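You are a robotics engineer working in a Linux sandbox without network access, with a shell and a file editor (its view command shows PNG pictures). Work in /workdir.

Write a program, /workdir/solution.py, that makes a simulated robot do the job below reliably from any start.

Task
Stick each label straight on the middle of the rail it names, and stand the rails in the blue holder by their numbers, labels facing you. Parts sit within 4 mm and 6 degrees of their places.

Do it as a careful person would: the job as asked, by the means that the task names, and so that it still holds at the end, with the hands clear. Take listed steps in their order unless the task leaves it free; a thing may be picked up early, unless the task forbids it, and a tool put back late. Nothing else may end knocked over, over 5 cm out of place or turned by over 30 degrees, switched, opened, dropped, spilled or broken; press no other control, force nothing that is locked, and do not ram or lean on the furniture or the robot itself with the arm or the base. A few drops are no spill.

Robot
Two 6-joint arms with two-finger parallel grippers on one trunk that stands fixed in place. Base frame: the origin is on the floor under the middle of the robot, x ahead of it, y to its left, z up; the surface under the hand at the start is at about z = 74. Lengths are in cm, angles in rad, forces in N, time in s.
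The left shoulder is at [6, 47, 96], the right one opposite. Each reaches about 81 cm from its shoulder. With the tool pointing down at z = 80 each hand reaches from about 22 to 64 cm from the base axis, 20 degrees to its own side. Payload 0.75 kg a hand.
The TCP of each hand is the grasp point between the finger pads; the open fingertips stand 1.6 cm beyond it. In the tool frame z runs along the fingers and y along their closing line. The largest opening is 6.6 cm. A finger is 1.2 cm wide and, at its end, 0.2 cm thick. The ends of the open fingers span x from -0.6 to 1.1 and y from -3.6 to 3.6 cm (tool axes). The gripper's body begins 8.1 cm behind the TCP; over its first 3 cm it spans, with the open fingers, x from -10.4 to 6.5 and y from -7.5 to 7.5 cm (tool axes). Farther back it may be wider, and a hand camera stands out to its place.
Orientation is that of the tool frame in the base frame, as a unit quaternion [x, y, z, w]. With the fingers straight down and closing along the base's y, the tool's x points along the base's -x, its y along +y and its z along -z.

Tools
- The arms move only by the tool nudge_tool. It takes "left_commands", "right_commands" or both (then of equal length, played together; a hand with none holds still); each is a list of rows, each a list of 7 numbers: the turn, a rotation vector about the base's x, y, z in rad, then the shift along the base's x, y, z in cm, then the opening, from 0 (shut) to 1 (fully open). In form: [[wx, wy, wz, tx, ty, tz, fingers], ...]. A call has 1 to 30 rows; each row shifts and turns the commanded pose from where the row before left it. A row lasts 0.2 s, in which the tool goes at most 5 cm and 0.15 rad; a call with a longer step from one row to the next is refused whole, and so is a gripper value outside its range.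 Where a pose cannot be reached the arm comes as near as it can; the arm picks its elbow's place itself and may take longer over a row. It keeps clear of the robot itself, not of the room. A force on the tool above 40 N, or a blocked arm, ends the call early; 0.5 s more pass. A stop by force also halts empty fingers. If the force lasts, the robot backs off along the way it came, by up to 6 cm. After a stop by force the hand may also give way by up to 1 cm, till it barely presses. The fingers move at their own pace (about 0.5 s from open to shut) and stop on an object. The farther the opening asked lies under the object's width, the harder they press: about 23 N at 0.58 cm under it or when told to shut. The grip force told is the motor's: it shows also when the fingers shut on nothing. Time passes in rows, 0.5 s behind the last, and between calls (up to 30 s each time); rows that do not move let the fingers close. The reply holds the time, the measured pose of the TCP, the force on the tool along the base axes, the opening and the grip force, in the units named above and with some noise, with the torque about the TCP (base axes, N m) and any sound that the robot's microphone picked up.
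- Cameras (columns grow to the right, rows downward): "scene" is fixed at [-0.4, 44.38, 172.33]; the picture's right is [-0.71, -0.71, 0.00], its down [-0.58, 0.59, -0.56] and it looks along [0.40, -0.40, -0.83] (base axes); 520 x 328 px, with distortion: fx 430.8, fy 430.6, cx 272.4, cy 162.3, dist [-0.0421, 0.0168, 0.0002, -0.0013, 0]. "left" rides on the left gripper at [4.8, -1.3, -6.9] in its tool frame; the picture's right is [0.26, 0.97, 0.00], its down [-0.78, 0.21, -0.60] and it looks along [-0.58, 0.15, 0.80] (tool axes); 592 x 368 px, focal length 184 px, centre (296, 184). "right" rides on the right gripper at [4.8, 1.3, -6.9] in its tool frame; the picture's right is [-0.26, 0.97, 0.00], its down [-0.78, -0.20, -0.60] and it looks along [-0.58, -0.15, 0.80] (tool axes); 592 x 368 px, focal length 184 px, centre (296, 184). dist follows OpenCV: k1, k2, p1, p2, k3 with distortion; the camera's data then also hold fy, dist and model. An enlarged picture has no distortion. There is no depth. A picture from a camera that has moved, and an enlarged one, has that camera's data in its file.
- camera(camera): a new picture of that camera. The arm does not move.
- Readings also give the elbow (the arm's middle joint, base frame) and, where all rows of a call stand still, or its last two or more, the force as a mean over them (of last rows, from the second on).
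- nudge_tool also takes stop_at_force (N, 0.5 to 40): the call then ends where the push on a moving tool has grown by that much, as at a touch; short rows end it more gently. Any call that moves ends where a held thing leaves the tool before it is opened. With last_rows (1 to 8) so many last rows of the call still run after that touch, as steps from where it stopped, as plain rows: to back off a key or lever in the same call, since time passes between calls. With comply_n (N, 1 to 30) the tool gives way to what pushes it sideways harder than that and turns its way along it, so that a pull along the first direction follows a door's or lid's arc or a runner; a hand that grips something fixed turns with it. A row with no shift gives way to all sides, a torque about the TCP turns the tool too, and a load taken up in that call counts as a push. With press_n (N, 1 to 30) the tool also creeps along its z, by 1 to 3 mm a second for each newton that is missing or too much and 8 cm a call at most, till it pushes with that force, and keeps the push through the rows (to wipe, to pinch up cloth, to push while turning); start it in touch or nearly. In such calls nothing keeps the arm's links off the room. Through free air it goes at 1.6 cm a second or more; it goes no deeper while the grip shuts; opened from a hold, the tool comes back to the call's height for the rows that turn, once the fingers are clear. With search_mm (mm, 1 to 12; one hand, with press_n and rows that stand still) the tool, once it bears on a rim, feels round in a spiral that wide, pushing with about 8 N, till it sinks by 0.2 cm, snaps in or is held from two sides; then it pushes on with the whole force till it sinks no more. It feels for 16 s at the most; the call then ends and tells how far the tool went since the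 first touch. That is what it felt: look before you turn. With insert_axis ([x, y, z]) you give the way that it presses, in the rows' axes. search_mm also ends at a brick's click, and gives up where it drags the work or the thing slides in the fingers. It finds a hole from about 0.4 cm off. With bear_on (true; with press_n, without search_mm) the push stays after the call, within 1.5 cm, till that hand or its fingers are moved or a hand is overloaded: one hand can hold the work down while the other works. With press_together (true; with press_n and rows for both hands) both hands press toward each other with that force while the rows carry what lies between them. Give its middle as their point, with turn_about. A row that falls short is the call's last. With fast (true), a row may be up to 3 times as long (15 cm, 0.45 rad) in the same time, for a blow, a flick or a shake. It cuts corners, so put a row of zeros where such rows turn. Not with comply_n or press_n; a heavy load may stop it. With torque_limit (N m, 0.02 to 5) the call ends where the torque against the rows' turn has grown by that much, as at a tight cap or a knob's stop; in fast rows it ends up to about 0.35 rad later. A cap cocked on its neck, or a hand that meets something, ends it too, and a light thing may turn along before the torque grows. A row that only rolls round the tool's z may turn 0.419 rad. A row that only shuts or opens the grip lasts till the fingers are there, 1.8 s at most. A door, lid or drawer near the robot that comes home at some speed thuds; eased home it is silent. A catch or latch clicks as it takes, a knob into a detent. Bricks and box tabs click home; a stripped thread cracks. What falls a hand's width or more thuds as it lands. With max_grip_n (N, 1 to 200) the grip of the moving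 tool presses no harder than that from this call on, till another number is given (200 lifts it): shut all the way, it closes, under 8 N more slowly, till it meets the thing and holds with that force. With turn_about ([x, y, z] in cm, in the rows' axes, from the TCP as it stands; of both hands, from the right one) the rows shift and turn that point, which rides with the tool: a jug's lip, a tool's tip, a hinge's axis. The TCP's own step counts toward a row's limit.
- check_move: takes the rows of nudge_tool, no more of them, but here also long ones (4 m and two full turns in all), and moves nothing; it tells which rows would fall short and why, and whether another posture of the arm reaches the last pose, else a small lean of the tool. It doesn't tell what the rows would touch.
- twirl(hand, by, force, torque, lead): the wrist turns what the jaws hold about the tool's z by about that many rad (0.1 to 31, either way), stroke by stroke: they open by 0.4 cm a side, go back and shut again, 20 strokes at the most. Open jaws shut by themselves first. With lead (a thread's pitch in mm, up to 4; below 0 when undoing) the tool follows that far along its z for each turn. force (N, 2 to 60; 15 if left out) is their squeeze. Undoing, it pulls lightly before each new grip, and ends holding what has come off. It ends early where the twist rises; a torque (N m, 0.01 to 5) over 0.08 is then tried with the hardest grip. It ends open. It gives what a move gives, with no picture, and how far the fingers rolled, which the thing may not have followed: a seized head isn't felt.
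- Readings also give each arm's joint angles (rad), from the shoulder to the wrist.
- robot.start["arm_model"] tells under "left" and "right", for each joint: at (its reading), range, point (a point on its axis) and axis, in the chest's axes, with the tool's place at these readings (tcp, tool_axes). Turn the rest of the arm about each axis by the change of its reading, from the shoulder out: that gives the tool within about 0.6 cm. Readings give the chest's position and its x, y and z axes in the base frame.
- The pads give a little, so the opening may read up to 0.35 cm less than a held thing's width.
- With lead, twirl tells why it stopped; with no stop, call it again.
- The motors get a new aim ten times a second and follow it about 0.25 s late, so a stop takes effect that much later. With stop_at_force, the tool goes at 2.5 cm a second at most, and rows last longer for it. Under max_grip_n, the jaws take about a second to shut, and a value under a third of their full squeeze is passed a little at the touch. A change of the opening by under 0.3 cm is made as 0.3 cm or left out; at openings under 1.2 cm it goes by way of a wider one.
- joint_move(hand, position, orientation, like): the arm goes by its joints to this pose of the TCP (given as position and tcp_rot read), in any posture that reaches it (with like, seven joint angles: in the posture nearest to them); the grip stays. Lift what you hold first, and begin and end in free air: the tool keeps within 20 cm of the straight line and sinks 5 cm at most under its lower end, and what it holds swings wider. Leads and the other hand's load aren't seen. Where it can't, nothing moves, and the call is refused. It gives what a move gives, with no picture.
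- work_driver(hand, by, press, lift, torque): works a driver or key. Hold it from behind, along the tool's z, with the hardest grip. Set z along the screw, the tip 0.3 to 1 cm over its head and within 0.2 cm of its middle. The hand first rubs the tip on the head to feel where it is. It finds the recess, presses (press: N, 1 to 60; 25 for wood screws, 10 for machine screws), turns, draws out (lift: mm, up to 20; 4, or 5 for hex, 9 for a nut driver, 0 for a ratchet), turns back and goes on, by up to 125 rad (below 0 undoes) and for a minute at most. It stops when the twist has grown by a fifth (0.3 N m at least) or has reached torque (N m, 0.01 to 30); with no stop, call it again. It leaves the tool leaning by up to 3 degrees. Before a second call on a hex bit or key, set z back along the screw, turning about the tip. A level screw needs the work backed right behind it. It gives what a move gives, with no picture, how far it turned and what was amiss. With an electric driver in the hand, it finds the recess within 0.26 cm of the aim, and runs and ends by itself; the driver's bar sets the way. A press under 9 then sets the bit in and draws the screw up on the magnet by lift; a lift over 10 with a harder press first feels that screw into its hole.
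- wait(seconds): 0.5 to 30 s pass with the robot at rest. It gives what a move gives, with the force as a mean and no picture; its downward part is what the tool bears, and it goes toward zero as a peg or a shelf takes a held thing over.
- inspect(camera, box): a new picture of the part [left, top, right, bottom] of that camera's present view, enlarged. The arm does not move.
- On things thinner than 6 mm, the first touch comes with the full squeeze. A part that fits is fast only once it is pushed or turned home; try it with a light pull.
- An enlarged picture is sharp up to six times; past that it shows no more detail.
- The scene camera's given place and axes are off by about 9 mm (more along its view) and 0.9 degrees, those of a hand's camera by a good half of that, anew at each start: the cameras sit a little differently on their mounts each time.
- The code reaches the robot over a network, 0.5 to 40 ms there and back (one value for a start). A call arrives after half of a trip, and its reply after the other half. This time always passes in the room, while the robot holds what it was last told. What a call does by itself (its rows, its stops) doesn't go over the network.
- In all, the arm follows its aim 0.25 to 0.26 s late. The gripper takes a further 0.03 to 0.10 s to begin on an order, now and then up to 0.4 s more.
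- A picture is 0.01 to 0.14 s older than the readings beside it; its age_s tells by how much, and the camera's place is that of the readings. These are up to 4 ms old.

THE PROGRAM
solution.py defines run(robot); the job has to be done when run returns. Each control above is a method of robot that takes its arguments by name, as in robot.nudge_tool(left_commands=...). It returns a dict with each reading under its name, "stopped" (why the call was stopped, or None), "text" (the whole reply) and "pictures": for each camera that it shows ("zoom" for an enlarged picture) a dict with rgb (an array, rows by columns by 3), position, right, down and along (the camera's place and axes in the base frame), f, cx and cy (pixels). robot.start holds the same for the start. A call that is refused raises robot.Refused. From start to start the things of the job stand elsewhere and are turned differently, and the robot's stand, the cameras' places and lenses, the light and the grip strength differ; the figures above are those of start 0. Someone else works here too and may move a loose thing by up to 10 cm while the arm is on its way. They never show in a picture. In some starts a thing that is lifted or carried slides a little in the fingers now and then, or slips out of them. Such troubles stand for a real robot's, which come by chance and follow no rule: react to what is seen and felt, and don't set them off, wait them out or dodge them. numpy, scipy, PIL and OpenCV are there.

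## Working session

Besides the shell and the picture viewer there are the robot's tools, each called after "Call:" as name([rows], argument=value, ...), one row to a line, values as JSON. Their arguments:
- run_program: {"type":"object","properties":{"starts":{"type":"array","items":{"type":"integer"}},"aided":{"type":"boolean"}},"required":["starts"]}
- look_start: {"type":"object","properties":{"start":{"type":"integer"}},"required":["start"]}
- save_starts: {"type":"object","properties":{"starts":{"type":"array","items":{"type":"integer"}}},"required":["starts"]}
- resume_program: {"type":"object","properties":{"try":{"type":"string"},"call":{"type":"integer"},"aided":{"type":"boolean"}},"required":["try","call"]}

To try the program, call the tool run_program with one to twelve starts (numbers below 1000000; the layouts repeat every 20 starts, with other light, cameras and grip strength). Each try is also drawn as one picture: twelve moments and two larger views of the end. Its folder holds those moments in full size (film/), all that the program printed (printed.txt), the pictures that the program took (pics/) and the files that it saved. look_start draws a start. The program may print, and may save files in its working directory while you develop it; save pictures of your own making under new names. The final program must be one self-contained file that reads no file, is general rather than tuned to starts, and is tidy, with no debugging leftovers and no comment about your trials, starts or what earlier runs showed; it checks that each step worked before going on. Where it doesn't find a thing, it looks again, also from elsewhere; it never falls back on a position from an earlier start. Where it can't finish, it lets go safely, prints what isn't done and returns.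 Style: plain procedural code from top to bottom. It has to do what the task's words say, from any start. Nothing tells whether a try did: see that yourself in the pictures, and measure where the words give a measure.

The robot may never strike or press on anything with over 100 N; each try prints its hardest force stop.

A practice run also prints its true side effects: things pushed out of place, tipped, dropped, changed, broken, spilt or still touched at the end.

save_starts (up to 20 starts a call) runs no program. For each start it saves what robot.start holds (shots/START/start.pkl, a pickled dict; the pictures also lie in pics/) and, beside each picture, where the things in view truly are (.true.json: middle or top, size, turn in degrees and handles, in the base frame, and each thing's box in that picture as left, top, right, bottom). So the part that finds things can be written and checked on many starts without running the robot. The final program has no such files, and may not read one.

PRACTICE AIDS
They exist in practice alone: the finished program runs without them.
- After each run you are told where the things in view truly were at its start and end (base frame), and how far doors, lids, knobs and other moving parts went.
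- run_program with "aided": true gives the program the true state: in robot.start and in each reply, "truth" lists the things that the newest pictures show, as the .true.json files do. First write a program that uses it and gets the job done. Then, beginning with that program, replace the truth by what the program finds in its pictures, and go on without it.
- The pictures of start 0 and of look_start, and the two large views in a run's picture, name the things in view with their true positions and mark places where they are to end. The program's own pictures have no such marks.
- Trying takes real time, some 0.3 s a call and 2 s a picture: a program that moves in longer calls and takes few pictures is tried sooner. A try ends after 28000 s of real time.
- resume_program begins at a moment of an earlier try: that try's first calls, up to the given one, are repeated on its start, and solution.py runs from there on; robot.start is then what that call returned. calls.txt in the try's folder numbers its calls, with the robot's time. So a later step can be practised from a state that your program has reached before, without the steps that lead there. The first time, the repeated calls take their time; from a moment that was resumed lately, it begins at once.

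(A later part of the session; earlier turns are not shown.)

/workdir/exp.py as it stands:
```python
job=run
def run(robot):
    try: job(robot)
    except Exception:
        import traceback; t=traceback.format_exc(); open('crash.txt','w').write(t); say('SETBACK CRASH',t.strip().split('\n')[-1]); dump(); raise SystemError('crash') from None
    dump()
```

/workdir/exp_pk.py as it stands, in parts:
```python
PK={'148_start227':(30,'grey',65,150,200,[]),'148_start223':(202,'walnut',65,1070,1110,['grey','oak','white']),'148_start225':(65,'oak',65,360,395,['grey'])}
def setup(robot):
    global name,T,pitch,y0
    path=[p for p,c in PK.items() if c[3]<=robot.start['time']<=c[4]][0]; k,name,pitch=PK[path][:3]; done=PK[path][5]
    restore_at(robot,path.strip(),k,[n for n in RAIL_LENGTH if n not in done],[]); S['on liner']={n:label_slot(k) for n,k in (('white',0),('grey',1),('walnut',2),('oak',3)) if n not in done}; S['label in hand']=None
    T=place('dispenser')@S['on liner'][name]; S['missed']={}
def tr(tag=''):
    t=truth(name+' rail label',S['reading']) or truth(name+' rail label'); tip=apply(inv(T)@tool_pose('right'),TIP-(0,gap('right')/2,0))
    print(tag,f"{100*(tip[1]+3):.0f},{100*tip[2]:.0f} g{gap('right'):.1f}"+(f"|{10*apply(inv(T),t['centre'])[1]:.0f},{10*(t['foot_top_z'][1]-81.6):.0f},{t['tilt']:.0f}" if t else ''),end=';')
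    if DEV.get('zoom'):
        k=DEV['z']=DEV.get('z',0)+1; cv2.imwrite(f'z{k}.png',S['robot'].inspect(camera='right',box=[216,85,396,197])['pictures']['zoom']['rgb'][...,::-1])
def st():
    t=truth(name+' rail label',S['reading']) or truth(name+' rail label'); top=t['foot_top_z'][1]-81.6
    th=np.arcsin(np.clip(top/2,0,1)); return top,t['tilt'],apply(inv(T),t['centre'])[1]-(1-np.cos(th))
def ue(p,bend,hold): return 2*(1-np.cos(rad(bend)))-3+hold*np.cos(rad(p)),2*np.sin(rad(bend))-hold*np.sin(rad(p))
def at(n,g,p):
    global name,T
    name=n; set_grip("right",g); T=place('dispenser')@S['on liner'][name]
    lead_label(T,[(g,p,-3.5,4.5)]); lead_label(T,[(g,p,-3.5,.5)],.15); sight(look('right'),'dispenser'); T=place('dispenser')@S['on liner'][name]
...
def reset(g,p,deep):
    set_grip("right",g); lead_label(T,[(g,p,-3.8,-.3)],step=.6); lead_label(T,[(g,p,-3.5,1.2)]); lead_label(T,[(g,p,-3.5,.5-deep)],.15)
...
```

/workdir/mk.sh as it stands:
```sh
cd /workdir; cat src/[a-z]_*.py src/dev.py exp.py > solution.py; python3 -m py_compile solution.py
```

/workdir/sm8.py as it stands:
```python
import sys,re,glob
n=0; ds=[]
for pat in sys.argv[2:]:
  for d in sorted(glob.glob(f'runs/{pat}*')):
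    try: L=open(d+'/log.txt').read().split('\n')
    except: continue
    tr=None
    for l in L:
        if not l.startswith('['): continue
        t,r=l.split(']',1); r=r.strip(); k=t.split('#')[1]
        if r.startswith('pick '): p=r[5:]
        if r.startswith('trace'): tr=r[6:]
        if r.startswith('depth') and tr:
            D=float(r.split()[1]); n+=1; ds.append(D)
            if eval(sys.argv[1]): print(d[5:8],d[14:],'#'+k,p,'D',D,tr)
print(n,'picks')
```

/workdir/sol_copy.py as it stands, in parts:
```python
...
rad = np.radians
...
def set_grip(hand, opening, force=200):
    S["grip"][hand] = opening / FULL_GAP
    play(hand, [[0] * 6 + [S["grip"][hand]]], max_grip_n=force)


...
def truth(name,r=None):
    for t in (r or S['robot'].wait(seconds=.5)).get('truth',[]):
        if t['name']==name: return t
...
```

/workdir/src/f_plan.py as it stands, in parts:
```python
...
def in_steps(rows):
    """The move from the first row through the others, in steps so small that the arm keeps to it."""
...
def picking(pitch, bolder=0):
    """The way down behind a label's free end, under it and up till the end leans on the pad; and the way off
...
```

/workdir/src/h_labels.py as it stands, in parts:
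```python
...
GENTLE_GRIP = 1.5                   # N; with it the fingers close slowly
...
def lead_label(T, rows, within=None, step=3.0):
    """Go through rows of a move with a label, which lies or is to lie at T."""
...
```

Call:
run_program(starts=[232,233,234,235,236,237,238,239,240,241,242,243], aided=true)

```text
start 232: the program ran to its end; ended at 1162 s after 936 calls; force stops 0; side effects: none; picture: runs/157_start232/film.png
truly, at the start (base frame, cm): walnut rail middle [32.8, 8.7, 74.9], turned -90.0 degrees; walnut rail label middle [45.3, -49.6, 81.6], turned -104.0 degrees; white rail middle [32.9, 30.7, 74.9], turned -104.0 degrees; white rail label middle [48.3, -38.0, 81.6], turned -104.0 degrees; oak rail middle [40.4, 16.8, 74.9], turned -93.0 degrees; oak rail label middle [43.8, -55.4, 81.6], turned -104.0 degrees; grey rail middle [26.6, -9.0, 74.9], turned 176.0 degrees; grey rail label middle [46.8, -43.8, 81.6], turned -104.0 degrees; labelling leaflet middle [70.6, -9.1, 87.3], turned -107.0 degrees
truly, at the end (base frame, cm): walnut rail middle [46.9, -2.3, 86.8], turned -90.0 degrees; walnut rail label middle [46.0, -2.2, 86.8], turned -90.0 degrees; white rail middle [47.1, -9.4, 85.3], turned 90.0 degrees; white rail label middle [46.2, -9.4, 85.4], turned -90.0 degrees; oak rail middle [47.1, -16.7, 83.8], turned -90.0 degrees; oak rail label middle [46.1, -16.7, 83.9], turned -90.0 degrees; grey rail middle [47.0, -23.9, 82.3], turned -90.0 degrees; grey rail label middle [46.1, -23.8, 82.3], turned -90.0 degrees; part label dispenser middle [50.2, -47.7, 77.7], turned -105.0 degrees

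start 233: the program ran to its end; ended at 912 s after 799 calls; force stops 0; side effects: none; picture: runs/157_start233/film.png
truly, at the start (base frame, cm): walnut rail middle [45.9, 2.1, 74.9], turned -90.0 degrees; walnut rail label middle [49.4, -55.0, 81.6], turned -70.0 degrees; white rail middle [57.2, 26.4, 74.9], turned -118.0 degrees; white rail label middle [45.3, -43.8, 81.6], turned -70.0 degrees; oak rail middle [34.2, 14.1, 74.9], turned 77.0 degrees; oak rail label middle [51.5, -60.7, 81.6], turned -70.0 degrees; grey rail middle [39.1, -6.4, 74.9], turned -85.0 degrees; grey rail label middle [47.4, -49.4, 81.6], turned -70.0 degrees; labelling leaflet middle [74.7, -9.7, 87.3], turned -85.0 degrees; part label dispenser middle [52.3, -50.8, 77.7], turned -70.0 degrees
truly, at the end (base frame, cm): walnut rail middle [52.0, -7.3, 86.8], turned -90.0 degrees; walnut rail label middle [51.0, -7.3, 86.8], turned -90.0 degrees; white rail middle [52.0, -14.5, 85.3], turned -90.0 degrees; white rail label middle [51.1, -14.4, 85.4], turned -90.0 degrees; oak rail middle [51.9, -21.7, 83.8], turned -90.0 degrees; oak rail label middle [51.0, -21.7, 83.7], turned -90.0 degrees; grey rail middle [52.0, -28.9, 82.3], turned -90.0 degrees; grey rail label middle [51.1, -28.9, 82.1], turned -90.0 degrees; part label dispenser middle [52.2, -50.8, 77.7], turned -70.0 degrees

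start 234: the program ran to its end; ended at 955 s after 852 calls; force stops 0; side effects: none; picture: runs/157_start234/film.png
truly, at the start (base frame, cm): walnut rail middle [44.1, 8.3, 74.9], turned -80.0 degrees; walnut rail label middle [39.3, -44.9, 81.6], turned -71.0 degrees; white rail middle [42.2, 33.6, 74.9], turned -24.0 degrees; white rail label middle [35.5, -33.6, 81.6], turned -71.0 degrees; oak rail middle [43.0, 17.5, 74.9], turned -90.0 degrees; oak rail label middle [41.3, -50.6, 81.6], turned -71.0 degrees; grey rail middle [39.6, -8.6, 74.9], turned -134.0 degrees; grey rail label middle [37.4, -39.2, 81.6], turned -71.0 degrees; part label dispenser middle [42.3, -40.8, 77.7], turned -71.0 degrees; labelling leaflet middle [74.5, -14.5, 87.3], turned -108.0 degrees
truly, at the end (base frame, cm): walnut rail middle [52.1, -2.2, 86.8], turned -90.0 degrees; walnut rail label middle [51.1, -2.1, 86.8], turned -90.0 degrees; white rail middle [51.9, -9.5, 85.3], turned -90.0 degrees; white rail label middle [51.0, -9.4, 85.8], turned -90.0 degrees; oak rail middle [51.9, -16.5, 83.8], turned 90.0 degrees; oak rail label middle [51.0, -16.5, 83.8], turned -90.0 degrees; grey rail middle [52.0, -23.7, 82.3], turned -90.0 degrees; grey rail label middle [51.1, -23.7, 82.1], turned -90.0 degrees; part label dispenser middle [42.4, -40.8, 77.7], turned -71.0 degrees
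Not done: the label was not seen true on the middle of the white rail.

start 235: the program ran to its end; ended at 989 s after 892 calls; force stops 0; side effects: none; picture: runs/157_start235/film.png
truly, at the start (base frame, cm): walnut rail middle [38.2, 10.9, 74.9], turned -69.0 degrees; walnut rail label middle [53.5, -46.0, 81.6], turned -85.0 degrees; white rail middle [52.8, 35.5, 74.9], turned -64.0 degrees; white rail label middle [52.4, -34.1, 81.6], turned -85.0 degrees; oak rail middle [46.0, 22.6, 74.9], turned -88.0 degrees; oak rail label middle [54.0, -52.0, 81.6], turned -85.0 degrees; grey rail middle [36.0, -14.4, 74.9], turned 74.0 degrees; grey rail label middle [52.9, -40.1, 81.6], turned -85.0 degrees
truly, at the end (base frame, cm): walnut rail middle [52.0, 2.9, 86.8], turned -90.0 degrees; walnut rail label middle [51.0, 2.9, 86.8], turned -90.0 degrees; white rail middle [52.0, -4.5, 85.3], turned 90.0 degrees; white rail label middle [51.1, -4.6, 85.4], turned -90.0 degrees; oak rail middle [52.0, -11.7, 83.8], turned 90.0 degrees; oak rail label middle [51.0, -11.7, 83.7], turned -90.0 degrees; grey rail middle [52.0, -18.7, 82.3], turned 91.0 degrees; grey rail label middle [51.1, -18.8, 82.4], turned -89.0 degrees; part label dispenser middle [57.4, -42.7, 77.7], turned -85.0 degrees

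start 236: the program ran to its end; ended at 877 s after 797 calls; force stops 0; side effects: none; picture: runs/157_start236/film.png
truly, at the start (base frame, cm): walnut rail middle [58.4, 13.7, 74.9], turned -86.0 degrees; walnut rail label middle [34.3, -45.8, 81.6], turned -82.0 degrees; white rail middle [37.7, 34.9, 74.9], turned -89.0 degrees; white rail label middle [32.6, -34.0, 81.6], turned -82.0 degrees; oak rail middle [33.9, 13.0, 74.9], turned -98.0 degrees; oak rail label middle [35.2, -51.8, 81.6], turned -82.0 degrees; grey rail middle [34.7, -19.8, 74.9], turned -96.0 degrees; grey rail label middle [33.5, -39.9, 81.6], turned -82.0 degrees; labelling leaflet middle [67.3, -20.5, 87.3], turned -72.0 degrees; part label dispenser middle [38.0, -42.3, 77.7], turned -82.0 degrees
truly, at the end (base frame, cm): walnut rail middle [47.0, 2.9, 86.8], turned 90.0 degrees; walnut rail label middle [46.1, 2.8, 86.9], turned -90.0 degrees; white rail middle [47.1, -4.4, 85.3], turned 90.0 degrees; white rail label middle [46.1, -4.3, 85.1], turned -90.0 degrees; oak rail middle [47.0, -11.6, 83.8], turned 90.0 degrees; oak rail label middle [46.1, -11.6, 83.9], turned -90.0 degrees; grey rail middle [47.1, -18.9, 82.3], turned -90.0 degrees; grey rail label middle [46.1, -18.9, 82.3], turned -90.0 degrees; part label dispenser middle [38.0, -42.3, 77.7], turned -82.0 degrees

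start 237: the program ran to its end; ended at 854 s after 738 calls; force stops 0; side effects: none; picture: runs/157_start237/film.png
truly, at the start (base frame, cm): walnut rail middle [44.0, -0.3, 74.9], turned -93.0 degrees; walnut rail label middle [43.4, -61.5, 81.6], turned -107.0 degrees; white rail middle [48.2, 25.1, 74.9], turned 67.0 degrees; white rail label middle [46.9, -50.1, 81.6], turned -107.0 degrees; oak rail middle [37.7, 7.9, 74.9], turned -87.0 degrees; oak rail label middle [41.6, -67.3, 81.6], turned -107.0 degrees; grey rail middle [34.4, -21.6, 74.9], turned 1.0 degrees; grey rail label middle [45.1, -55.8, 81.6], turned -107.0 degrees; labelling leaflet middle [68.9, -11.1, 87.3], turned -88.0 degrees
truly, at the end (base frame, cm): walnut rail middle [47.0, -12.3, 86.8], turned -90.0 degrees; walnut rail label middle [46.0, -12.3, 86.8], turned -90.0 degrees; white rail middle [46.9, -19.5, 85.3], turned -90.0 degrees; white rail label middle [46.0, -19.5, 85.4], turned -90.0 degrees; oak rail middle [46.9, -26.6, 83.8], turned -90.0 degrees; oak rail label middle [46.0, -26.6, 83.7], turned -90.0 degrees; grey rail middle [46.9, -33.8, 82.3], turned 90.0 degrees; grey rail label middle [46.0, -33.8, 82.3], turned -90.0 degrees; part label dispenser middle [48.3, -59.9, 77.7], turned -108.0 degrees

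start 238: the program ran to its end; ended at 903 s after 811 calls; force stops 0; side effects: none; picture: runs/157_start238/film.png
truly, at the start (base frame, cm): walnut rail middle [36.2, -4.8, 74.9], turned 113.0 degrees; walnut rail label middle [43.7, -56.1, 81.6], turned -97.0 degrees; white rail middle [47.0, 19.1, 74.9], turned -73.0 degrees; white rail label middle [45.2, -44.2, 81.6], turned -97.0 degrees; oak rail middle [37.7, 7.7, 74.9], turned -89.0 degrees; oak rail label middle [43.0, -62.0, 81.6], turned -97.0 degrees; grey rail middle [31.3, -24.4, 74.9], turned 103.0 degrees; grey rail label middle [44.5, -50.1, 81.6], turned -97.0 degrees; labelling leaflet middle [71.3, -15.7, 87.3], turned -99.0 degrees; part label dispenser middle [48.2, -53.6, 77.7], turned -97.0 degrees
truly, at the end (base frame, cm): walnut rail middle [47.0, -12.3, 86.8], turned 90.0 degrees; walnut rail label middle [46.0, -12.3, 86.9], turned -90.0 degrees; white rail middle [47.0, -19.4, 85.3], turned 90.0 degrees; white rail label middle [46.1, -19.3, 85.3], turned -90.0 degrees; oak rail middle [46.9, -26.7, 83.8], turned -90.0 degrees; oak rail label middle [46.0, -26.6, 83.7], turned -90.0 degrees; grey rail middle [32.0, -24.1, 74.9], turned 1.0 degrees; grey rail label middle [48.7, -50.7, 81.6], turned -99.0 degrees; part label dispenser middle [48.1, -53.6, 77.7], turned -98.0 degrees
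Not done: the grey rail has no label.
Not done: the grey rail is not in the holder.

start 239: the program ran to its end; ended at 869 s after 768 calls; force stops 0; side effects: none; picture: runs/157_start239/film.png
truly, at the start (base frame, cm): walnut rail middle [42.5, -0.7, 74.9], turned -94.0 degrees; walnut rail label middle [37.7, -57.9, 81.6], turned -65.0 degrees; white rail middle [45.5, 21.4, 74.9], turned 103.0 degrees; white rail label middle [32.6, -47.0, 81.6], turned -65.0 degrees; oak rail middle [38.1, 10.3, 74.9], turned -79.0 degrees; oak rail label middle [40.2, -63.3, 81.6], turned -65.0 degrees; grey rail middle [34.2, -15.6, 74.9], turned -130.0 degrees; grey rail label middle [35.1, -52.5, 81.6], turned -65.0 degrees
truly, at the end (base frame, cm): walnut rail middle [52.0, -12.2, 86.8], turned -90.0 degrees; walnut rail label middle [51.0, -12.2, 86.8], turned -90.0 degrees; white rail middle [52.0, -19.5, 85.3], turned 90.0 degrees; white rail label middle [51.1, -19.5, 85.3], turned -90.0 degrees; oak rail middle [51.9, -26.7, 83.8], turned -90.0 degrees; oak rail label middle [51.0, -26.8, 83.9], turned -90.0 degrees; grey rail middle [52.0, -33.8, 82.3], turned -90.0 degrees; grey rail label middle [51.1, -33.7, 82.3], turned -90.0 degrees; part label dispenser middle [40.1, -53.4, 77.7], turned -65.0 degrees

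start 240: the program ran to its end; ended at 1040 s after 963 calls; force stops 0; side effects: none; picture: runs/157_start240/film.png
truly, at the start (base frame, cm): walnut rail middle [40.4, 14.3, 74.9], turned -94.0 degrees; walnut rail label middle [30.7, -40.0, 81.6], turned -115.0 degrees; white rail middle [49.1, 38.4, 74.9], turned -83.0 degrees; white rail label middle [35.8, -29.1, 81.6], turned -115.0 degrees; oak rail middle [37.3, 25.0, 74.9], turned -81.0 degrees; oak rail label middle [28.2, -45.5, 81.6], turned -115.0 degrees; grey rail middle [33.8, -11.0, 74.9], turned -5.0 degrees; grey rail label middle [33.2, -34.6, 81.6], turned -115.0 degrees; labelling leaflet middle [67.5, -6.7, 87.3], turned -85.0 degrees; part label dispenser middle [35.8, -39.0, 77.7], turned -115.0 degrees
truly, at the end (base frame, cm): walnut rail middle [42.0, 2.9, 86.8], turned -90.0 degrees; walnut rail label middle [41.0, 2.8, 86.9], turned -90.0 degrees; white rail middle [42.0, -4.3, 85.3], turned -91.0 degrees; white rail label middle [41.1, -4.2, 85.3], turned -91.0 degrees; oak rail middle [42.0, -11.7, 83.8], turned 90.0 degrees; oak rail label middle [41.1, -11.7, 83.8], turned -90.0 degrees; grey rail middle [42.0, -18.7, 82.3], turned 90.0 degrees; grey rail label middle [41.0, -18.8, 82.3], turned -90.0 degrees; part label dispenser middle [35.8, -39.1, 77.7], turned -115.0 degrees

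start 241: the program ran to its end; ended at 861 s after 818 calls; force stops 0; side effects: none; picture: runs/157_start241/film.png
truly, at the start (base frame, cm): walnut rail middle [38.5, -2.7, 74.9], turned -75.0 degrees; walnut rail label middle [25.1, -53.8, 81.6], turned -116.0 degrees; white rail middle [42.3, 23.5, 74.9], turned 79.0 degrees; white rail label middle [30.2, -43.0, 81.6], turned -116.0 degrees; oak rail middle [32.8, 8.7, 74.9], turned -95.0 degrees; oak rail label middle [22.5, -59.2, 81.6], turned -116.0 degrees; grey rail middle [26.2, -26.7, 74.9], turned -3.0 degrees; grey rail label middle [27.6, -48.4, 81.6], turned -116.0 degrees; labelling leaflet middle [67.6, -30.3, 87.3], turned -98.0 degrees; part label dispenser middle [30.1, -52.9, 77.7], turned -116.0 degrees
truly, at the end (base frame, cm): walnut rail middle [27.8, -17.6, 74.9], turned -180.0 degrees; walnut rail label middle [30.9, -56.0, 81.6], turned -90.0 degrees; white rail middle [41.9, -19.5, 85.3], turned -90.0 degrees; white rail label middle [41.0, -19.6, 85.5], turned -90.0 degrees; oak rail middle [42.0, -26.7, 83.8], turned -90.0 degrees; oak rail label middle [41.0, -26.7, 83.8], turned -90.0 degrees; grey rail middle [42.0, -33.8, 82.3], turned 90.0 degrees; grey rail label middle [41.0, -33.8, 82.4], turned -90.0 degrees; part label dispenser middle [34.0, -55.0, 77.7], turned -121.0 degrees
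Not done: the walnut rail has no label.
Not done: the walnut rail is not in the holder.

start 242: the program ran to its end; ended at 998 s after 916 calls; force stops 0; side effects: none; picture: runs/157_start242/film.png
truly, at the start (base frame, cm): walnut rail middle [41.0, -0.6, 74.9], turned 93.0 degrees; walnut rail label middle [46.7, -60.6, 81.6], turned -82.0 degrees; white rail middle [43.7, 20.8, 74.9], turned -124.0 degrees; white rail label middle [45.0, -48.7, 81.6], turned -82.0 degrees; oak rail middle [36.8, 8.1, 74.9], turned -89.0 degrees; oak rail label middle [47.6, -66.6, 81.6], turned -82.0 degrees; grey rail middle [29.0, -24.1, 74.9], turned -93.0 degrees; grey rail label middle [45.8, -54.7, 81.6], turned -82.0 degrees
truly, at the end (base frame, cm): walnut rail middle [46.9, -12.3, 86.8], turned 90.0 degrees; walnut rail label middle [46.0, -12.3, 85.6], turned -90.0 degrees; white rail middle [47.0, -19.5, 85.3], turned -90.0 degrees; white rail label middle [46.1, -19.4, 84.7], turned -90.0 degrees; oak rail middle [47.0, -26.7, 83.8], turned -90.0 degrees; oak rail label middle [46.1, -26.6, 83.8], turned -90.0 degrees; grey rail middle [47.0, -33.7, 82.3], turned -90.0 degrees; grey rail label middle [46.1, -33.5, 81.9], turned -90.0 degrees; part label dispenser middle [50.5, -57.1, 77.7], turned -81.0 degrees
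Not done: the label was not seen true on the middle of the white rail.
Not done: the label was not seen true on the middle of the walnut rail.

start 243: the program ran to its end; ended at 889 s after 816 calls; force stops 0; side effects: none; picture: runs/157_start243/film.png
truly, at the start (base frame, cm): walnut rail middle [43.4, -1.5, 74.9], turned -97.0 degrees; walnut rail label middle [35.6, -46.2, 81.6], turned -67.0 degrees; white rail middle [51.2, 17.5, 74.9], turned -88.0 degrees; white rail label middle [31.0, -35.1, 81.6], turned -67.0 degrees; oak rail middle [38.2, 8.6, 74.9], turned -89.0 degrees; oak rail label middle [37.9, -51.8, 81.6], turned -67.0 degrees; grey rail middle [36.5, -17.1, 74.9], turned 59.0 degrees; grey rail label middle [33.3, -40.7, 81.6], turned -67.0 degrees; part label dispenser middle [38.3, -41.9, 77.7], turned -67.0 degrees; labelling leaflet middle [71.6, -32.8, 87.3], turned -82.0 degrees
truly, at the end (base frame, cm): walnut rail middle [51.9, -12.3, 86.8], turned -90.0 degrees; walnut rail label middle [51.0, -12.2, 86.8], turned -90.0 degrees; white rail middle [52.1, -19.4, 85.3], turned -90.0 degrees; white rail label middle [51.2, -19.5, 85.4], turned -90.0 degrees; oak rail middle [52.0, -26.6, 83.8], turned 90.0 degrees; oak rail label middle [51.1, -26.7, 83.7], turned -90.0 degrees; grey rail middle [52.0, -33.9, 82.3], turned 90.0 degrees; grey rail label middle [51.1, -33.8, 82.3], turned -90.0 degrees; part label dispenser middle [38.4, -42.0, 77.7], turned -69.0 degrees
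```

```bash
cd /workdir; python3 sm7.py 157_; python3 sm8.py 'D>1.2 or D<0.4' 157_
```

```text
157_232 ND0 cR |#28gr65 a2 r4 -0>-4 =-14,-4,-0 * cL #57 <left arm is held back> cL <left tool> #62 <left arm was stopped on its way> cL |#68oa70 a4 r-18 19>8 =4,8,1 * <left tool> #86 <right arm was stopped with oak rail> shove shove #91 <no way to handle white rail where it lie> cR |#97wa70 a3 r9 -17>-3 =-9,-5,2 * * cL |#137wh65 a3 r7 12>4 =-5,4,0 *
157_233 ND0 cR |#28gr65 a4 r1 -2>-16 =-7,-18,0 * cL |#58oa65 a2 r2 -1>-6 =-5,-7,-1 * cL |#87wh65 loose a7 r-3 2>8 =-15,9,-2 * cR |#118wa65 a2 r5 4>4 =-3,4,1 *
157_234 ND1 cR |#28gr70 a4 r8 -10>-15 =-5,-16,1 * cL |#66oa65 loose a7 peel a7 r5 10>2 =-6,2,0 * cL |#104wh70 a3 r-7 1>52 =-16,52,0 =-16,52,0 =-14,56,0 * cL |#135wa65 a4 r18 1>-4 =-2,-7,-1 *
157_235 ND0 cR #26 <grey is not where it was> cR |#31gr65 a7 r1 17>15 =3,15,1 * cL |#62oa65 loose a5 r11 -2>-3 =0,-5,0 * cL |#92wh65 a2 peel a2 r10 4>9 =11,9,2 cR * cL |#136wa65 a4 r9 12>6 =-2,5,0 *
157_236 ND0 cR |#28gr75 a3 r13 9>1 =5,-1,0 * cL |#58oa70 a3 r18 18>13 =6,11,1 * cL |#88wh70 loose a10 r-16 8>-18 =-8,-17,-0 * cL |#120wa75 a-2 r15 19>7 =12,6,-2 *
157_237 ND0 |#23gr65 a5 r-2 12>-2 =2,-3,-0 * cR |#53oa65 a5 r4 -1>-8 =-5,-9,-1 * cL |#83wh65 a4 r11 7>5 =-3,5,0 * cR |#112wa65 loose a8 r0 1>-3 =2,-4,-0 *
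157_238 ND2 cR |#28gr70 #31 <grey label stayed on dispenser> #31 <grey label doesn't stand out from dispen> cR |#36oa65 a6 peel a6 r10 -3>-18 =-13,-18,-1 * cL cR <left tool> #77 <right arm was stopped on its way> cR |#83wh70 a3 r-0 -1>-6 =-7,-7,1 * cR |#120wa70 a6 r7 21>10 =4,11,-2 cR * <left tool> #143 <right arm was stopped with walnut rail> * #155 <grey label doesn't stand out from dispen>
157_239 ND0 cR |#28gr65 a3 r9 6>-1 =-12,-2,1 * cR |#57oa65 loose a9 r5 8>6 =3,6,1 * cL |#89wh65 a4 r5 1>-4 =5,-5,1 * cR |#118wa65 a2 r7 7>2 =1,2,1 *
157_240 ND0 cR <left tool> #25 <right arm was stopped with grey rail> cR |#31gr75 a2 peel a2 r4 -0>-3 =13,-3,3 * cL |#74oa75 a2 r-18 7>0 =5,1,0 * cL |#103wh55 a2 peel a3 r11 1>-5 =-13,-6,-0 cL * cL |#146wa75 a3 r12 13>7 =5,7,-1 cR *
157_241 ND2 |#23gr75 a1 peel a5 r-13 12>7 =-3,7,-2 * cR pushed pushed |#70oa75 a0 r7 19>-1 =-5,-1,-2 * cL |#101wh70 a4 r3 22>16 =8,16,0 * cR |#131wa75 loose <left tool> #144 <walnut label is not in fingers> #144 <walnut label doesn't stand out from disp>
157_242 ND2 cR |#28gr65 #31 <grey label stayed on dispenser> |#31gr65 loose a9 r-0 -2>-38 =-21,-39,0 * cR |#62oa65 a5 peel a4 r12 2>-4 =-8,-5,0 * cL cR #105 <white is not where it was> cR |#110wh70 loose a10 r8 10>-64 =-11,-65,3 =-11,-69,3 =-10,-64,3 * cR |#146wa65 loose a8 r0 0>-121 =4,-122,2 =4,-129,2 =2,-124,2 *
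157_243 ND0 cR |#28gr70 a2 r-17 14>-3 =-10,-2,-4 cR * cL |#65oa65 loose a6 r4 11>-3 =7,-4,-2 * cL |#102wh70 a3 r-1 14>5 =6,5,0 * cR |#137wa65 a3 r11 13>0 =-6,-1,-1 *
157 233 #90 white 65 D 1.52 -3,-117|0,0,0 25,-17|0,5,0 69,41|2,12,0 195,103|9,23,28 214,114|10,25,20
157 234 #69 oak 65 D 1.48 11,-90|0,0,0 34,10|0,6,0 67,47|1,12,0 176,100|7,19,0 197,114|7,24,16
157 236 #91 white 70 D 1.5 5,-101|0,0,0 22,-14|0,2,6 58,48|1,10,32 175,95|4,24,27 200,106|6,26,21
157 236 #123 walnut 75 D 0.29 11,-76|0,0,0 30,-5|1,8,0 65,77|3,14,0 205,123|17,19,16 256,147|19,19,0
157 237 #115 walnut 65 D 1.5 31,-85|0,0,0 42,0|0,6,0 59,50|1,11,0 165,106|4,23,28 196,122|6,25,22
157 238 #31 grey 70 D -7.07 21,-86|0,0,0 60,20|1,10,0 91,55|2,14,0 206,112|42,0,1 233,123|42,0,1
157 239 #60 oak 65 D 1.65 20,-94|0,0,0 53,11|1,9,0 72,53|2,13,2 172,103|5,26,23 203,118|7,27,25
157 240 #106 white 55 D 0.37 20,-73|0,0,0 43,20|0,6,0 70,50|1,10,0 141,106|5,17,0 159,113|7,17,4
157 241 #134 walnut 75 D -6.28 6,-68|0,0,0 46,22|2,10,0 70,83|3,15,0 230,146|10,19,0 254,163|2,34,64
157 242 #31 grey 65 D -5.84 22,-99|0,0,0 32,-13|1,5,0 62,44|2,11,0 175,101|12,0,1 194,110|12,0,1
157 242 #34 grey 65 D 1.31 23,-84|0,0,1 49,4|0,9,10 58,43|1,13,14 177,105|5,25,21 184,107|6,25,23
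157 242 #113 white 70 D 1.39 16,-90|0,0,0 28,-6|0,7,0 57,50|1,13,5 174,106|6,25,22 204,122|7,28,26
157 242 #149 walnut 65 D 1.22 15,-103|0,0,0 28,-14|0,5,0 59,51|2,11,0 184,113|7,24,22 202,121|7,26,23
49 picks
```

```bash
cd /workdir && python3 sm8.py '0.4<=D<=1.2' 157_ | cut -d' ' -f2,4-; python3 sm8.py 'D>1.1 or D<0.4' 148_ | cut -d' ' -f2,4-
```

```text
232 grey 65 D 0.63 16,-85|0,0,0 37,12|1,7,0 66,48|2,11,0 182,120|9,19,5 198,126|11,20,5
232 oak 70 D 0.82 9,-79|0,0,0 40,11|1,8,0 64,48|2,12,0 182,101|8,20,0 193,105|10,20,2
232 walnut 70 D 0.81 -3,-103|0,0,0 18,-14|0,3,0 62,58|2,12,0 177,113|8,19,0 185,113|9,19,3
232 white 65 D 0.74 25,-82|0,0,0 45,2|1,7,0 71,66|2,12,0 176,115|8,19,0 188,121|9,19,5
233 grey 65 D 1.12 18,-84|0,0,0 38,13|0,7,0 56,46|1,11,0 185,111|9,19,4 203,118|11,20,7
233 oak 65 D 0.98 13,-80|0,0,0 28,-9|0,4,0 47,28|1,10,0 169,116|9,19,0 189,126|11,19,5
233 walnut 65 D 0.92 28,-73|0,0,0 44,1|1,7,0 67,49|2,13,2 188,115|13,19,15 225,138|14,21,10
234 grey 70 D 1.03 -11,-97|0,0,0 32,6|0,6,0 39,43|1,10,0 166,102|7,19,0 175,105|8,19,1
234 white 70 D 1.02 26,-94|0,0,0 51,9|1,10,0 69,50|2,12,0 183,99|9,20,0 211,109|11,21,4
234 walnut 65 D 1.05 9,-113|0,0,0 34,1|0,5,0 56,34|1,10,0 168,99|6,19,0 183,107|8,19,5
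235 grey 65 D 1.12 20,-92|0,0,0 25,-18|0,3,0 51,29|1,9,0 174,93|8,22,19 195,104|8,22,13
235 oak 65 D 0.97 26,-95|0,0,0 49,-32|1,7,0 75,56|3,16,16 184,120|12,22,19 208,134|11,23,16
235 white 65 D 0.78 24,-82|0,0,0 33,-22|0,3,0 64,58|1,11,0 177,116|7,19,0 189,122|9,20,4
235 walnut 65 D 0.84 21,-80|0,0,0 35,-2|0,6,0 56,42|1,11,0 178,109|8,20,2 186,112|8,20,6
236 grey 75 D 0.73 9,-78|0,0,0 39,8|1,10,0 68,83|3,15,0 214,129|12,21,4 223,129|13,21,5
236 oak 70 D 0.55 19,-91|0,0,0 45,24|1,9,0 55,72|2,12,0 177,124|8,19,1 199,133|10,20,4
237 grey 65 D 0.76 15,-91|0,0,0 53,15|1,8,0 64,46|2,11,0 165,97|7,18,1 195,110|9,19,4
237 oak 65 D 0.98 36,-81|0,0,0 41,10|0,7,0 56,36|1,11,0 164,89|6,18,2 180,95|7,19,4
237 white 65 D 0.8 20,-86|0,0,0 30,-0|1,6,0 53,36|2,10,0 169,97|7,19,0 185,111|9,19,3
238 oak 65 D 0.58 18,-91|0,0,0 37,12|0,6,0 40,35|0,8,0 163,106|6,22,19 187,118|7,22,12
238 white 70 D 0.44 18,-86|0,0,0 21,-11|0,4,0 66,59|2,12,0 188,113|9,20,0 201,122|10,20,4
238 walnut 70 D 0.77 31,-87|0,0,0 49,-1|1,8,0 67,60|3,13,0 184,108|9,20,4 206,119|10,23,14
239 grey 65 D 0.68 22,-87|0,0,0 56,38|1,10,0 69,70|2,13,0 186,127|9,20,0 196,131|12,20,5
239 white 65 D 0.84 15,-98|0,0,0 44,12|1,8,0 61,50|1,11,0 178,109|9,20,2 187,112|9,20,6
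239 walnut 65 D 0.74 26,-81|0,0,0 47,26|1,9,0 64,56|2,12,0 184,119|13,20,18 210,139|13,20,7
240 grey 75 D 0.57 4,-86|0,0,0 23,-5|1,5,0 65,75|3,13,0 210,130|10,20,0 220,132|13,21,5
240 oak 75 D 0.49 4,-76|0,0,0 35,22|1,9,0 73,81|3,14,0 212,128|10,20,0 222,127|14,20,3
240 walnut 75 D 0.71 12,-73|0,0,0 20,8|0,6,0 72,72|2,14,0 208,115|12,21,5 226,127|13,21,7
241 grey 75 D 0.57 -3,-81|0,0,0 39,17|1,9,0 65,70|3,14,0 216,122|10,20,0 226,127|14,20,2
241 oak 75 D 0.46 1,-82|0,0,0 38,23|1,9,0 68,70|2,14,0 221,126|16,18,0 248,137|17,19,0
241 white 70 D 0.91 -1,-89|0,0,0 30,4|0,6,0 67,57|2,12,0 181,102|8,20,0 197,109|9,20,4
242 oak 65 D 0.64 19,-86|0,0,0 37,3|0,7,0 75,45|2,12,0 184,105|9,21,3 198,117|10,21,9
243 grey 70 D 0.6 16,-83|0,0,0 45,27|1,9,0 72,71|3,13,0 189,124|9,20,0 212,137|12,19,2
243 oak 65 D 1.13 17,-92|0,0,0 32,17|1,6,0 52,53|2,10,0 173,119|12,19,16 211,139|10,25,16
243 white 70 D 0.8 22,-88|0,0,0 53,25|1,10,0 85,72|2,14,0 198,116|10,20,0 216,123|12,20,4
243 walnut 65 D 0.76 29,-79|0,0,0 69,31|1,10,0 68,56|1,12,0 171,111|7,19,0 198,127|9,20,7
picks
220 walnut 75 D -6.18 -16,-84|0,-1,0 9,-23|0,2,0 79,75|15,0,0 258,136|15,0,0
220 walnut 75 D 1.84 6,-81|0,0,0 35,10|0,8,3 67,68|2,15,9 237,122|10,31,31
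221 grey 80 D 0.29 2,-56|0,0,0 24,22|1,9,0 80,91|4,16,0 253,140|10,18,0
221 oak 75 D 1.45 -8,-82|0,0,0 25,0|1,7,2 65,64|2,16,17 228,120|12,26,20
223 walnut 65 D -6.27 24,-81|0,0,0 38,25|1,8,0 60,50|1,11,0 197,125|21,0,0
224 oak 70 D 0.28 15,-85|0,0,0 46,27|1,9,0 70,70|2,13,0 199,124|11,20,3
225 oak 65 D -6.99 27,-82|0,0,0 56,31|1,11,11 65,59|2,14,14 200,132|40,0,1
225 walnut 75 D 1.14 6,-83|0,0,0 31,10|1,6,0 69,68|3,13,0 226,121|11,24,15
226 walnut 65 D 1.43 13,-103|0,0,0 33,12|0,7,0 55,45|1,11,0 199,117|7,25,20
227 oak 65 D 0.29 27,-79|0,0,0 41,-6|1,6,0 61,49|2,12,0 203,130|12,19,2
230 white 75 D 2.24 6,-85|0,0,0 18,-2|0,3,0 75,65|3,14,0 242,117|10,31,30
picks
```

```bash
cd /workdir && cat callat.sh; bash callat.sh 157_start242 29; head -c 1500 runs/157_start242/log.txt; grep -n "pick grey" runs/157_start242/log.txt; sed -n 95,125p runs/157_start242/calls.txt | cut -c1-110
```

```text
# run, view number -> call number
awk -v n=$2 '$4=="camera"||$4=="inspect"{print $1,$2,$4}' runs/$1/calls.txt | awk -v t=$(grep -m1 "#$2\]" runs/$1/log.txt | sed 's/^\[//; s/s .*//') '$2>t-2 && $2<t+2'
96 163.8 camera
[123s #23] [[0.7, 1.2, 0.1, 1.1], [0.2, 3.7, 2.1, 2.0], [2.0, 2.6, 3.4, 0.4], [2.8, 0.3, 2.7, 2.0]] [[-0.2, -0.6, -0.6, -0.1], [0.3, 0.2, -0.3, -2.3], [-2.4, -1.2, -0.6, -0.1], [-0.4, -0.8, -1.6, -0.5]] {'white': 2, 'grey': 4, 'walnut': 1, 'oak': 3}
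[123s #23] carry grey right [ 32. -24.]
[136s #24] check grey [ 0.16 -0.01 -0.  ] True
[139s #25] check grey [ 0.01 -0.95  0.  ] True
[146s #25] shut [ 26.85 -24.13  75.89] [2.0, -0.1, 10.0] gap 5.42 26.4  
[147s #26] slip [-0.    0.61 -0.1   0.02  0.   -0.  ]
[150s #27] slip [-0.01  0.76 -0.07  0.02  0.   -0.01]
[154s #28] check grey [0.08 0.19 0.01] True
[154s #28] short {65: 0}
[162s #28] short {65: 0}
[164s #28] pick grey 65
[164s #29] check dispenser [ 0.03 -0.03 -0.  ] True
[168s #30] check dispenser [-0.04 -0.01  0.  ] True
[175s #30] pinch 0.43
[176s #30] pinch 0.0 20.0 [0.8, 1.2, -4.0]
[176s #30] trace 22,-99|0,0,0 32,-13|1,5,0 62,44|2,11,0 175,101|12,0,1 194,110|12,0,1
[178s #31] depth -5.84 [-0.29 -2.  ]
[178s #31] match grey [-0.03  1.18] [-0.3  0. ] 0.99
[178s #31] SETBACK the grey label stayed on the dispenser
[178s #31]   reading None [6.59, 0.0]
[178s #31]   truth [[32.8, -24.2, 74.9], -180.0, 0]
[181s #31] short {65: 0}
[184s #31] short {65: 0}
[186s #31] pick grey 65
[186s #32] check dispenser [-0.    0.04 -0.  ] True
[188s #33] check dispenser [-0.02  0.   -0.  ] True
[195s #33] pinch 0.45
[196s #33] pinch 0.02 26.1 [1.6, 0.8, 0.1]
[196s #33] trace 23,-84|0,0,1 49,4|0,9,10 58,43|1,13,14 177,105|5,25,21 184,107|611:[164s #28] pick grey 65
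24:[186s #31] pick grey 65
95 163.8 s nudge_tool
96 163.8 s camera
97 164.9 s nudge_tool
98 165.6 s nudge_tool
99 166.3 s nudge_tool
100 167.1 s nudge_tool
101 167.8 s nudge_tool
102 167.8 s camera
103 168.7 s nudge_tool
104 169.6 s nudge_tool
105 170.3 s nudge_tool
106 171.4 s nudge_tool
107 172.6 s nudge_tool
108 175.0 s nudge_tool
109 175.9 s nudge_tool
110 177.5 s nudge_tool
111 177.5 s camera
112 178.5 s wait
113 178.9 s inspect
114 179.8 s nudge_tool
115 180.9 s nudge_tool
116 181.0 s check_move
117 181.9 s nudge_tool
118 183.6 s nudge_tool
119 184.3 s nudge_tool
120 184.4 s check_move
121 185.1 s nudge_tool
122 186.4 s nudge_tool
123 186.4 s camera
124 187.4 s nudge_tool
125 188.2 s nudge_tool
```

```bash
cd /workdir && sed -i "s/^PK={/PK={'157_start242':(29,'grey',65,163,165,[]),/; s/(30,'grey',65,150,200/(30,'grey',65,165.1,200/" exp_pk.py && awk '$1==98' runs/148_start227/calls.txt && cat exp_pk.py - > exp.py <<'EOF'
def stepclose(p):
    w,_=picking(p); g=w[0][0]
    return g,-w[2][3],[lambda:lead_label(T,in_steps(w[1:3])),lambda:lead_label(T,w[3:4],step=.4),lambda:lead_label(T,w[4:5],step=.4)]+[lambda o=o:set_grip("right",o,GENTLE_GRIP) for o in (2.4,2.0,1.6,1.25)]
def roll(p):
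    w,_=picking(p); g=w[0][0]
    return g,-w[2][3],[lambda:lead_label(T,in_steps(w[1:3])),lambda:lead_label(T,w[3:4],step=.4),lambda:lead_label(T,w[4:5],step=.4)]+[lambda b=b:lead_label(T,[(g,b+25,*ue(b+25,b,.6))],step=.4) for b in (45,55,65,75)]
def show_series(v,n,N):
    g,deep,steps=v(65); at(n,g,65); print(v.__name__,n)
    for k in range(N):
        reset(g,65,min(deep,.8)); bad=False
        for f in steps:
            f(); tr(); top,t,sh=st()
            if t>4 or (top<.15 and sh>.4): bad=True; break
        print()
        if bad: break
        set_grip('right',g); lead_label(T,[(g,65,-2.6,.4)],step=.5)
    set_grip("right",g); lead_label(T,[(g,65,-4.3,.4)],step=.6); lead_label(T,[(g,65,-4.3,4)])
def run(robot):
    setup(robot); print(truth('grey rail label')); show_series(stepclose,'grey',4); show_series(roll,'walnut',4); show_series(stepclose,'white',4); show_series(roll,'oak',4)
EOF
bash mk.sh
```

```text
98 169.6 s camera
```

Call:
resume_program(try="157_start242", call=96, aided=true)

```text
start 242: the program ran to its end; ended at 221 s after 71 calls; force stops 0; side effects: none; picture: runs/158_start242/film.png
truly, at the start (base frame, cm): walnut rail middle [41.0, -0.6, 74.9], turned 93.0 degrees; walnut rail label middle [46.7, -60.6, 81.6], turned -82.0 degrees; white rail middle [43.7, 20.8, 74.9], turned -124.0 degrees; white rail label middle [45.0, -48.7, 81.6], turned -82.0 degrees; oak rail middle [36.8, 8.1, 74.9], turned -89.0 degrees; oak rail label middle [47.6, -66.6, 81.6], turned -82.0 degrees; grey rail middle [29.0, -24.1, 74.9], turned -93.0 degrees; grey rail label middle [45.8, -54.7, 81.6], turned -82.0 degrees
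truly, at the end (base frame, cm): walnut rail middle [41.0, -0.6, 74.9], turned 93.0 degrees; walnut rail label middle [46.7, -60.6, 81.6], turned -82.0 degrees; white rail middle [43.7, 20.8, 74.9], turned -124.0 degrees; oak rail middle [36.8, 8.1, 74.9], turned -89.0 degrees; oak rail label middle [47.6, -66.6, 81.6], turned -82.0 degrees; grey rail middle [32.8, -24.2, 74.9], turned -180.0 degrees; part label dispenser middle [50.4, -57.1, 77.7], turned -82.0 degrees; label roll box middle [78.0, -69.0, 77.5], turned -85.0 degrees
{'name': 'grey rail label', 'centre': [45.8, -54.7, 81.6], 'size': [4.0, 6.0, 0.0], 'yaw': -82.0, 'tilt': 0, 'foot_top_z': [81.5, 81.6]}
stepclose grey
 13,-79 g2.8|7,0,0;
roll walnut
 27,-69 g2.8|7,0,0;
stepclose white
 16,-71 g2.8|7,0,0;
roll oak
 13,-97 g2.8|7,0,0;
```

```bash
cd /workdir && sed -i "s/at(n,g,65); print(v.__name__,n)/at(n,g,65); y0=st()[2]; print(v.__name__,n)/; s/top<.15 and sh>.4/top<.15 and sh-y0>.4/; s/print(truth('grey rail label')); //" exp.py; bash mk.sh
```

```text
(no output)
```

Call:
resume_program(try="157_start242", call=96, aided=true)

```text
start 242: the program ran to its end; ended at 393 s after 260 calls; force stops 0; side effects: lb label oak is still touched; picture: runs/159_start242/film.png
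truly, at the start (base frame, cm): walnut rail middle [41.0, -0.6, 74.9], turned 93.0 degrees; walnut rail label middle [46.7, -60.6, 81.6], turned -82.0 degrees; white rail middle [43.7, 20.8, 74.9], turned -124.0 degrees; white rail label middle [45.0, -48.7, 81.6], turned -82.0 degrees; oak rail middle [36.8, 8.1, 74.9], turned -89.0 degrees; oak rail label middle [47.6, -66.6, 81.6], turned -82.0 degrees; grey rail middle [29.0, -24.1, 74.9], turned -93.0 degrees; grey rail label middle [45.8, -54.7, 81.6], turned -82.0 degrees
truly, at the end (base frame, cm): walnut rail middle [41.0, -0.6, 74.9], turned 93.0 degrees; walnut rail label middle [46.7, -60.6, 81.5], turned -82.0 degrees; white rail middle [43.7, 20.8, 74.9], turned -124.0 degrees; oak rail middle [36.8, 8.1, 74.9], turned -89.0 degrees; oak rail label middle [44.6, -67.1, 83.6], turned -83.0 degrees; grey rail middle [32.8, -24.2, 74.9], turned -180.0 degrees; part label dispenser middle [50.4, -57.1, 77.7], turned -82.0 degrees; label roll box middle [78.0, -69.0, 77.5], turned -85.0 degrees
stepclose grey
 1,-84 g2.8|7,0,0; 33,16 g2.8|8,7,0; 63,54 g2.8|9,11,0; 92,73 g2.4|10,14,0; 133,93 g1.8|12,17,0; 144,104 g1.5|13,18,0; 168,115 g1.2|14,19,0;
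 15,-72 g2.8|7,0,0; 27,-10 g2.9|8,5,0; 49,44 g2.9|9,10,0; 64,52 g2.4|9,12,0; 92,67 g2.0|10,14,0; 117,79 g1.5|11,16,0; 131,86 g1.1|12,17,0;
 21,-80 g2.8|7,0,0; 47,11 g2.8|8,7,0; 57,40 g2.8|9,11,0; 87,59 g2.3|10,14,0; 92,60 g2.0|10,14,0; 117,71 g1.7|11,16,0; 136,80 g1.3|12,17,0;
 10,-105 g2.8|7,0,0; 32,-14 g2.8|8,4,0; 62,32 g2.8|9,11,0; 79,40 g2.4|10,13,0; 97,49 g2.0|10,14,0; 116,57 g1.6|11,16,0; 135,66 g1.2|12,17,0;
roll walnut
 26,-93 g2.8|8,0,0; 52,1 g2.8|9,8,0; 69,48 g2.8|10,12,0; 73,93 g2.8|10,13,0; 83,110 g2.8|11,15,0; 124,126 g2.8|13,18,0; 148,139 g2.8|15,19,0;
 25,-86 g2.8|8,0,0; 35,7 g2.8|8,5,0; 37,33 g2.8|9,8,0; 75,83 g2.8|11,14,0; 92,116 g2.8|12,16,0; 111,123 g2.8|13,18,0; 147,148 g2.8|15,19,0;
 24,-72 g2.8|8,0,0; 44,2 g2.8|8,6,0; 53,39 g2.8|9,10,0; 68,81 g2.8|10,13,0; 89,111 g2.8|11,15,0; 106,124 g2.8|13,17,0; 136,137 g2.8|14,19,0;
 31,-71 g2.8|8,0,0; 49,9 g2.8|9,7,0; 64,46 g2.8|9,11,0; 88,87 g2.8|11,14,0; 95,116 g2.8|12,16,0; 125,133 g2.8|14,18,0; 143,137 g2.8|15,19,0;
stepclose white
 17,-89 g2.8|8,0,0; 34,13 g2.8|8,6,0; 65,47 g2.8|9,12,0; 83,56 g2.5|10,13,0; 120,79 g1.9|12,16,0; 131,91 g1.6|12,17,0; 151,99 g1.2|13,18,0;
 17,-94 g2.8|8,0,0; 39,12 g2.8|8,7,0; 69,42 g2.8|9,12,0; 91,54 g2.5|10,14,0; 107,62 g2.1|11,15,0; 138,76 g1.5|13,17,0; 147,80 g1.2|13,18,0;
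 10,-103 g2.8|8,0,0; 29,-6 g2.8|8,5,0; 57,39 g2.8|9,10,0; 81,57 g2.2|10,13,0; 103,67 g1.9|11,15,0; 117,73 g1.4|12,16,0; 125,79 g1.3|12,16,0;
 38,-81 g2.8|8,0,0; 29,17 g2.9|8,7,0; 61,57 g2.9|9,12,0; 79,65 g2.4|10,13,0; 101,78 g2.0|11,15,0; 119,86 g1.6|12,16,0; 138,95 g1.3|13,17,0;
roll oak
 26,-67 g2.9|6,0,0; 37,-1 g2.9|6,6,0; 79,51 g2.9|9,13,0; 122,115 g2.9|11,17,0; 125,138 g2.9|12,18,0; 135,148 g2.9|13,19,0; 149,154 g2.9|14,19,0;
 14,-84 g2.9|6,0,0; 34,1 g2.9|6,6,0; 57,39 g2.9|8,11,0; 88,86 g2.9|10,15,0; 95,103 g2.9|11,16,0; 121,129 g2.9|16,18,18;
```

```bash
cd /workdir && grep -n "^OVERHANG" -A3 src/*.py; cat >> exp_pk.py <<'EOF'
def show_series(v,n,N,p=65,since=2):
    g,deep,steps=v(p); at(n,g,p); y0=st()[2]; print(v.__name__,n,round(y0,1))
    for k in range(N):
        reset(g,p,min(deep,.8)); bad=False
        for j,f in enumerate(steps):
            f(); top,t,sh=st(); bad=t>6 or (top<.15 and abs(sh-y0)>.4)
            if j>=since or bad: tr()
            if bad: break
        print()
        if bad: break
        set_grip('right',g); lead_label(T,[(g,p,-2.6,.4)],step=.5)
    set_grip("right",g); lead_label(T,[(g,p,-4.3,.4)],step=.6); lead_label(T,[(g,p,-4.3,4)])
def strokes(w): return [lambda:lead_label(T,in_steps(w[1:3])),lambda:lead_label(T,w[3:4],step=.4),lambda:lead_label(T,w[4:5],step=.4)]
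EOF
cat exp_pk.py - > exp.py <<'EOF'
def over(p):
    w,_=picking(p); g=w[0][0]
    return g,-w[2][3],strokes(w)+[lambda o=o:set_grip("right",o,GENTLE_GRIP) for o in (1.25,.85,.5)]
def run(robot):
    setup(robot)
    for n in ('grey','walnut','white','oak'): show_series(over,n,4,since=3)
EOF
bash mk.sh
```

```text
(no output)
```

Call:
resume_program(try="157_start242", call=96, aided=true)

```text
start 242: the program ran to its end; ended at 253 s after 102 calls; force stops 0; side effects: none; picture: runs/160_start242/film.png
truly, at the start (base frame, cm): walnut rail middle [41.0, -0.6, 74.9], turned 93.0 degrees; walnut rail label middle [46.7, -60.6, 81.6], turned -82.0 degrees; white rail middle [43.7, 20.8, 74.9], turned -124.0 degrees; white rail label middle [45.0, -48.7, 81.6], turned -82.0 degrees; oak rail middle [36.8, 8.1, 74.9], turned -89.0 degrees; oak rail label middle [47.6, -66.6, 81.6], turned -82.0 degrees; grey rail middle [29.0, -24.1, 74.9], turned -93.0 degrees; grey rail label middle [45.8, -54.7, 81.6], turned -82.0 degrees
truly, at the end (base frame, cm): walnut rail middle [41.0, -0.6, 74.9], turned 93.0 degrees; walnut rail label middle [46.6, -60.6, 81.5], turned -82.0 degrees; white rail middle [43.7, 20.8, 74.9], turned -124.0 degrees; oak rail middle [36.8, 8.1, 74.9], turned -89.0 degrees; oak rail label middle [47.6, -66.5, 81.5], turned -82.0 degrees; grey rail middle [32.8, -24.2, 74.9], turned -180.0 degrees; grey rail label middle [41.7, -48.1, 74.0], turned -33.0 degrees; part label dispenser middle [50.3, -57.1, 77.7], turned -82.0 degrees; label roll box middle [78.0, -69.0, 77.5], turned -85.0 degrees
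over grey 0.7
 121,99 g1.3|15,17,17;
over walnut 0.7
 138,90 g1.3|12,18,0; 157,99 g0.8|11,24,29;
over white 0.8
 140,90 g1.1|13,18,0; 164,102 g0.7|15,19,0; 168,104 g0.5|21,15,14;
over oak 0.7
 151,109 g1.3|12,18,0; 171,119 g0.8|14,19,0; 184,131 g0.6|15,20,1;
 42,22 g2.8|7,8,9;
```

```bash
cd /workdir && grep -n "OVERHANG" src/c_things.py | head -3; cat >> exp_pk.py <<'EOF'
def pd(p,d,r=1.15): c,s=np.cos(rad(p)),np.sin(rad(p)); return -1-d*s-r*c,-d*c+r*s
def under(p,d=.85):
    w,_=picking(p); g=w[0][0]; steps=strokes(w)
    for o in np.arange(g-.8,.7,-.8).round(1):
        steps+=[lambda o=o:set_grip("right",o,GENTLE_GRIP),lambda o=o:lead_label(T,[(o,p,*pd(p,d+(.15 if o>1 else 0)))],step=.4)]
    return g,-w[2][3],steps+[lambda:set_grip("right",.5,GENTLE_GRIP)]
EOF
cat exp_pk.py - > exp.py <<'EOF'
def run(robot):
    setup(robot)
    for n in ('grey','walnut','white','oak'): show_series(under,n,4,since=5)
EOF
bash mk.sh
```

```text
7:LABEL_PITCH, OVERHANG, DISPENSER_HEIGHT = 6.0, 2.4, 7.55
```

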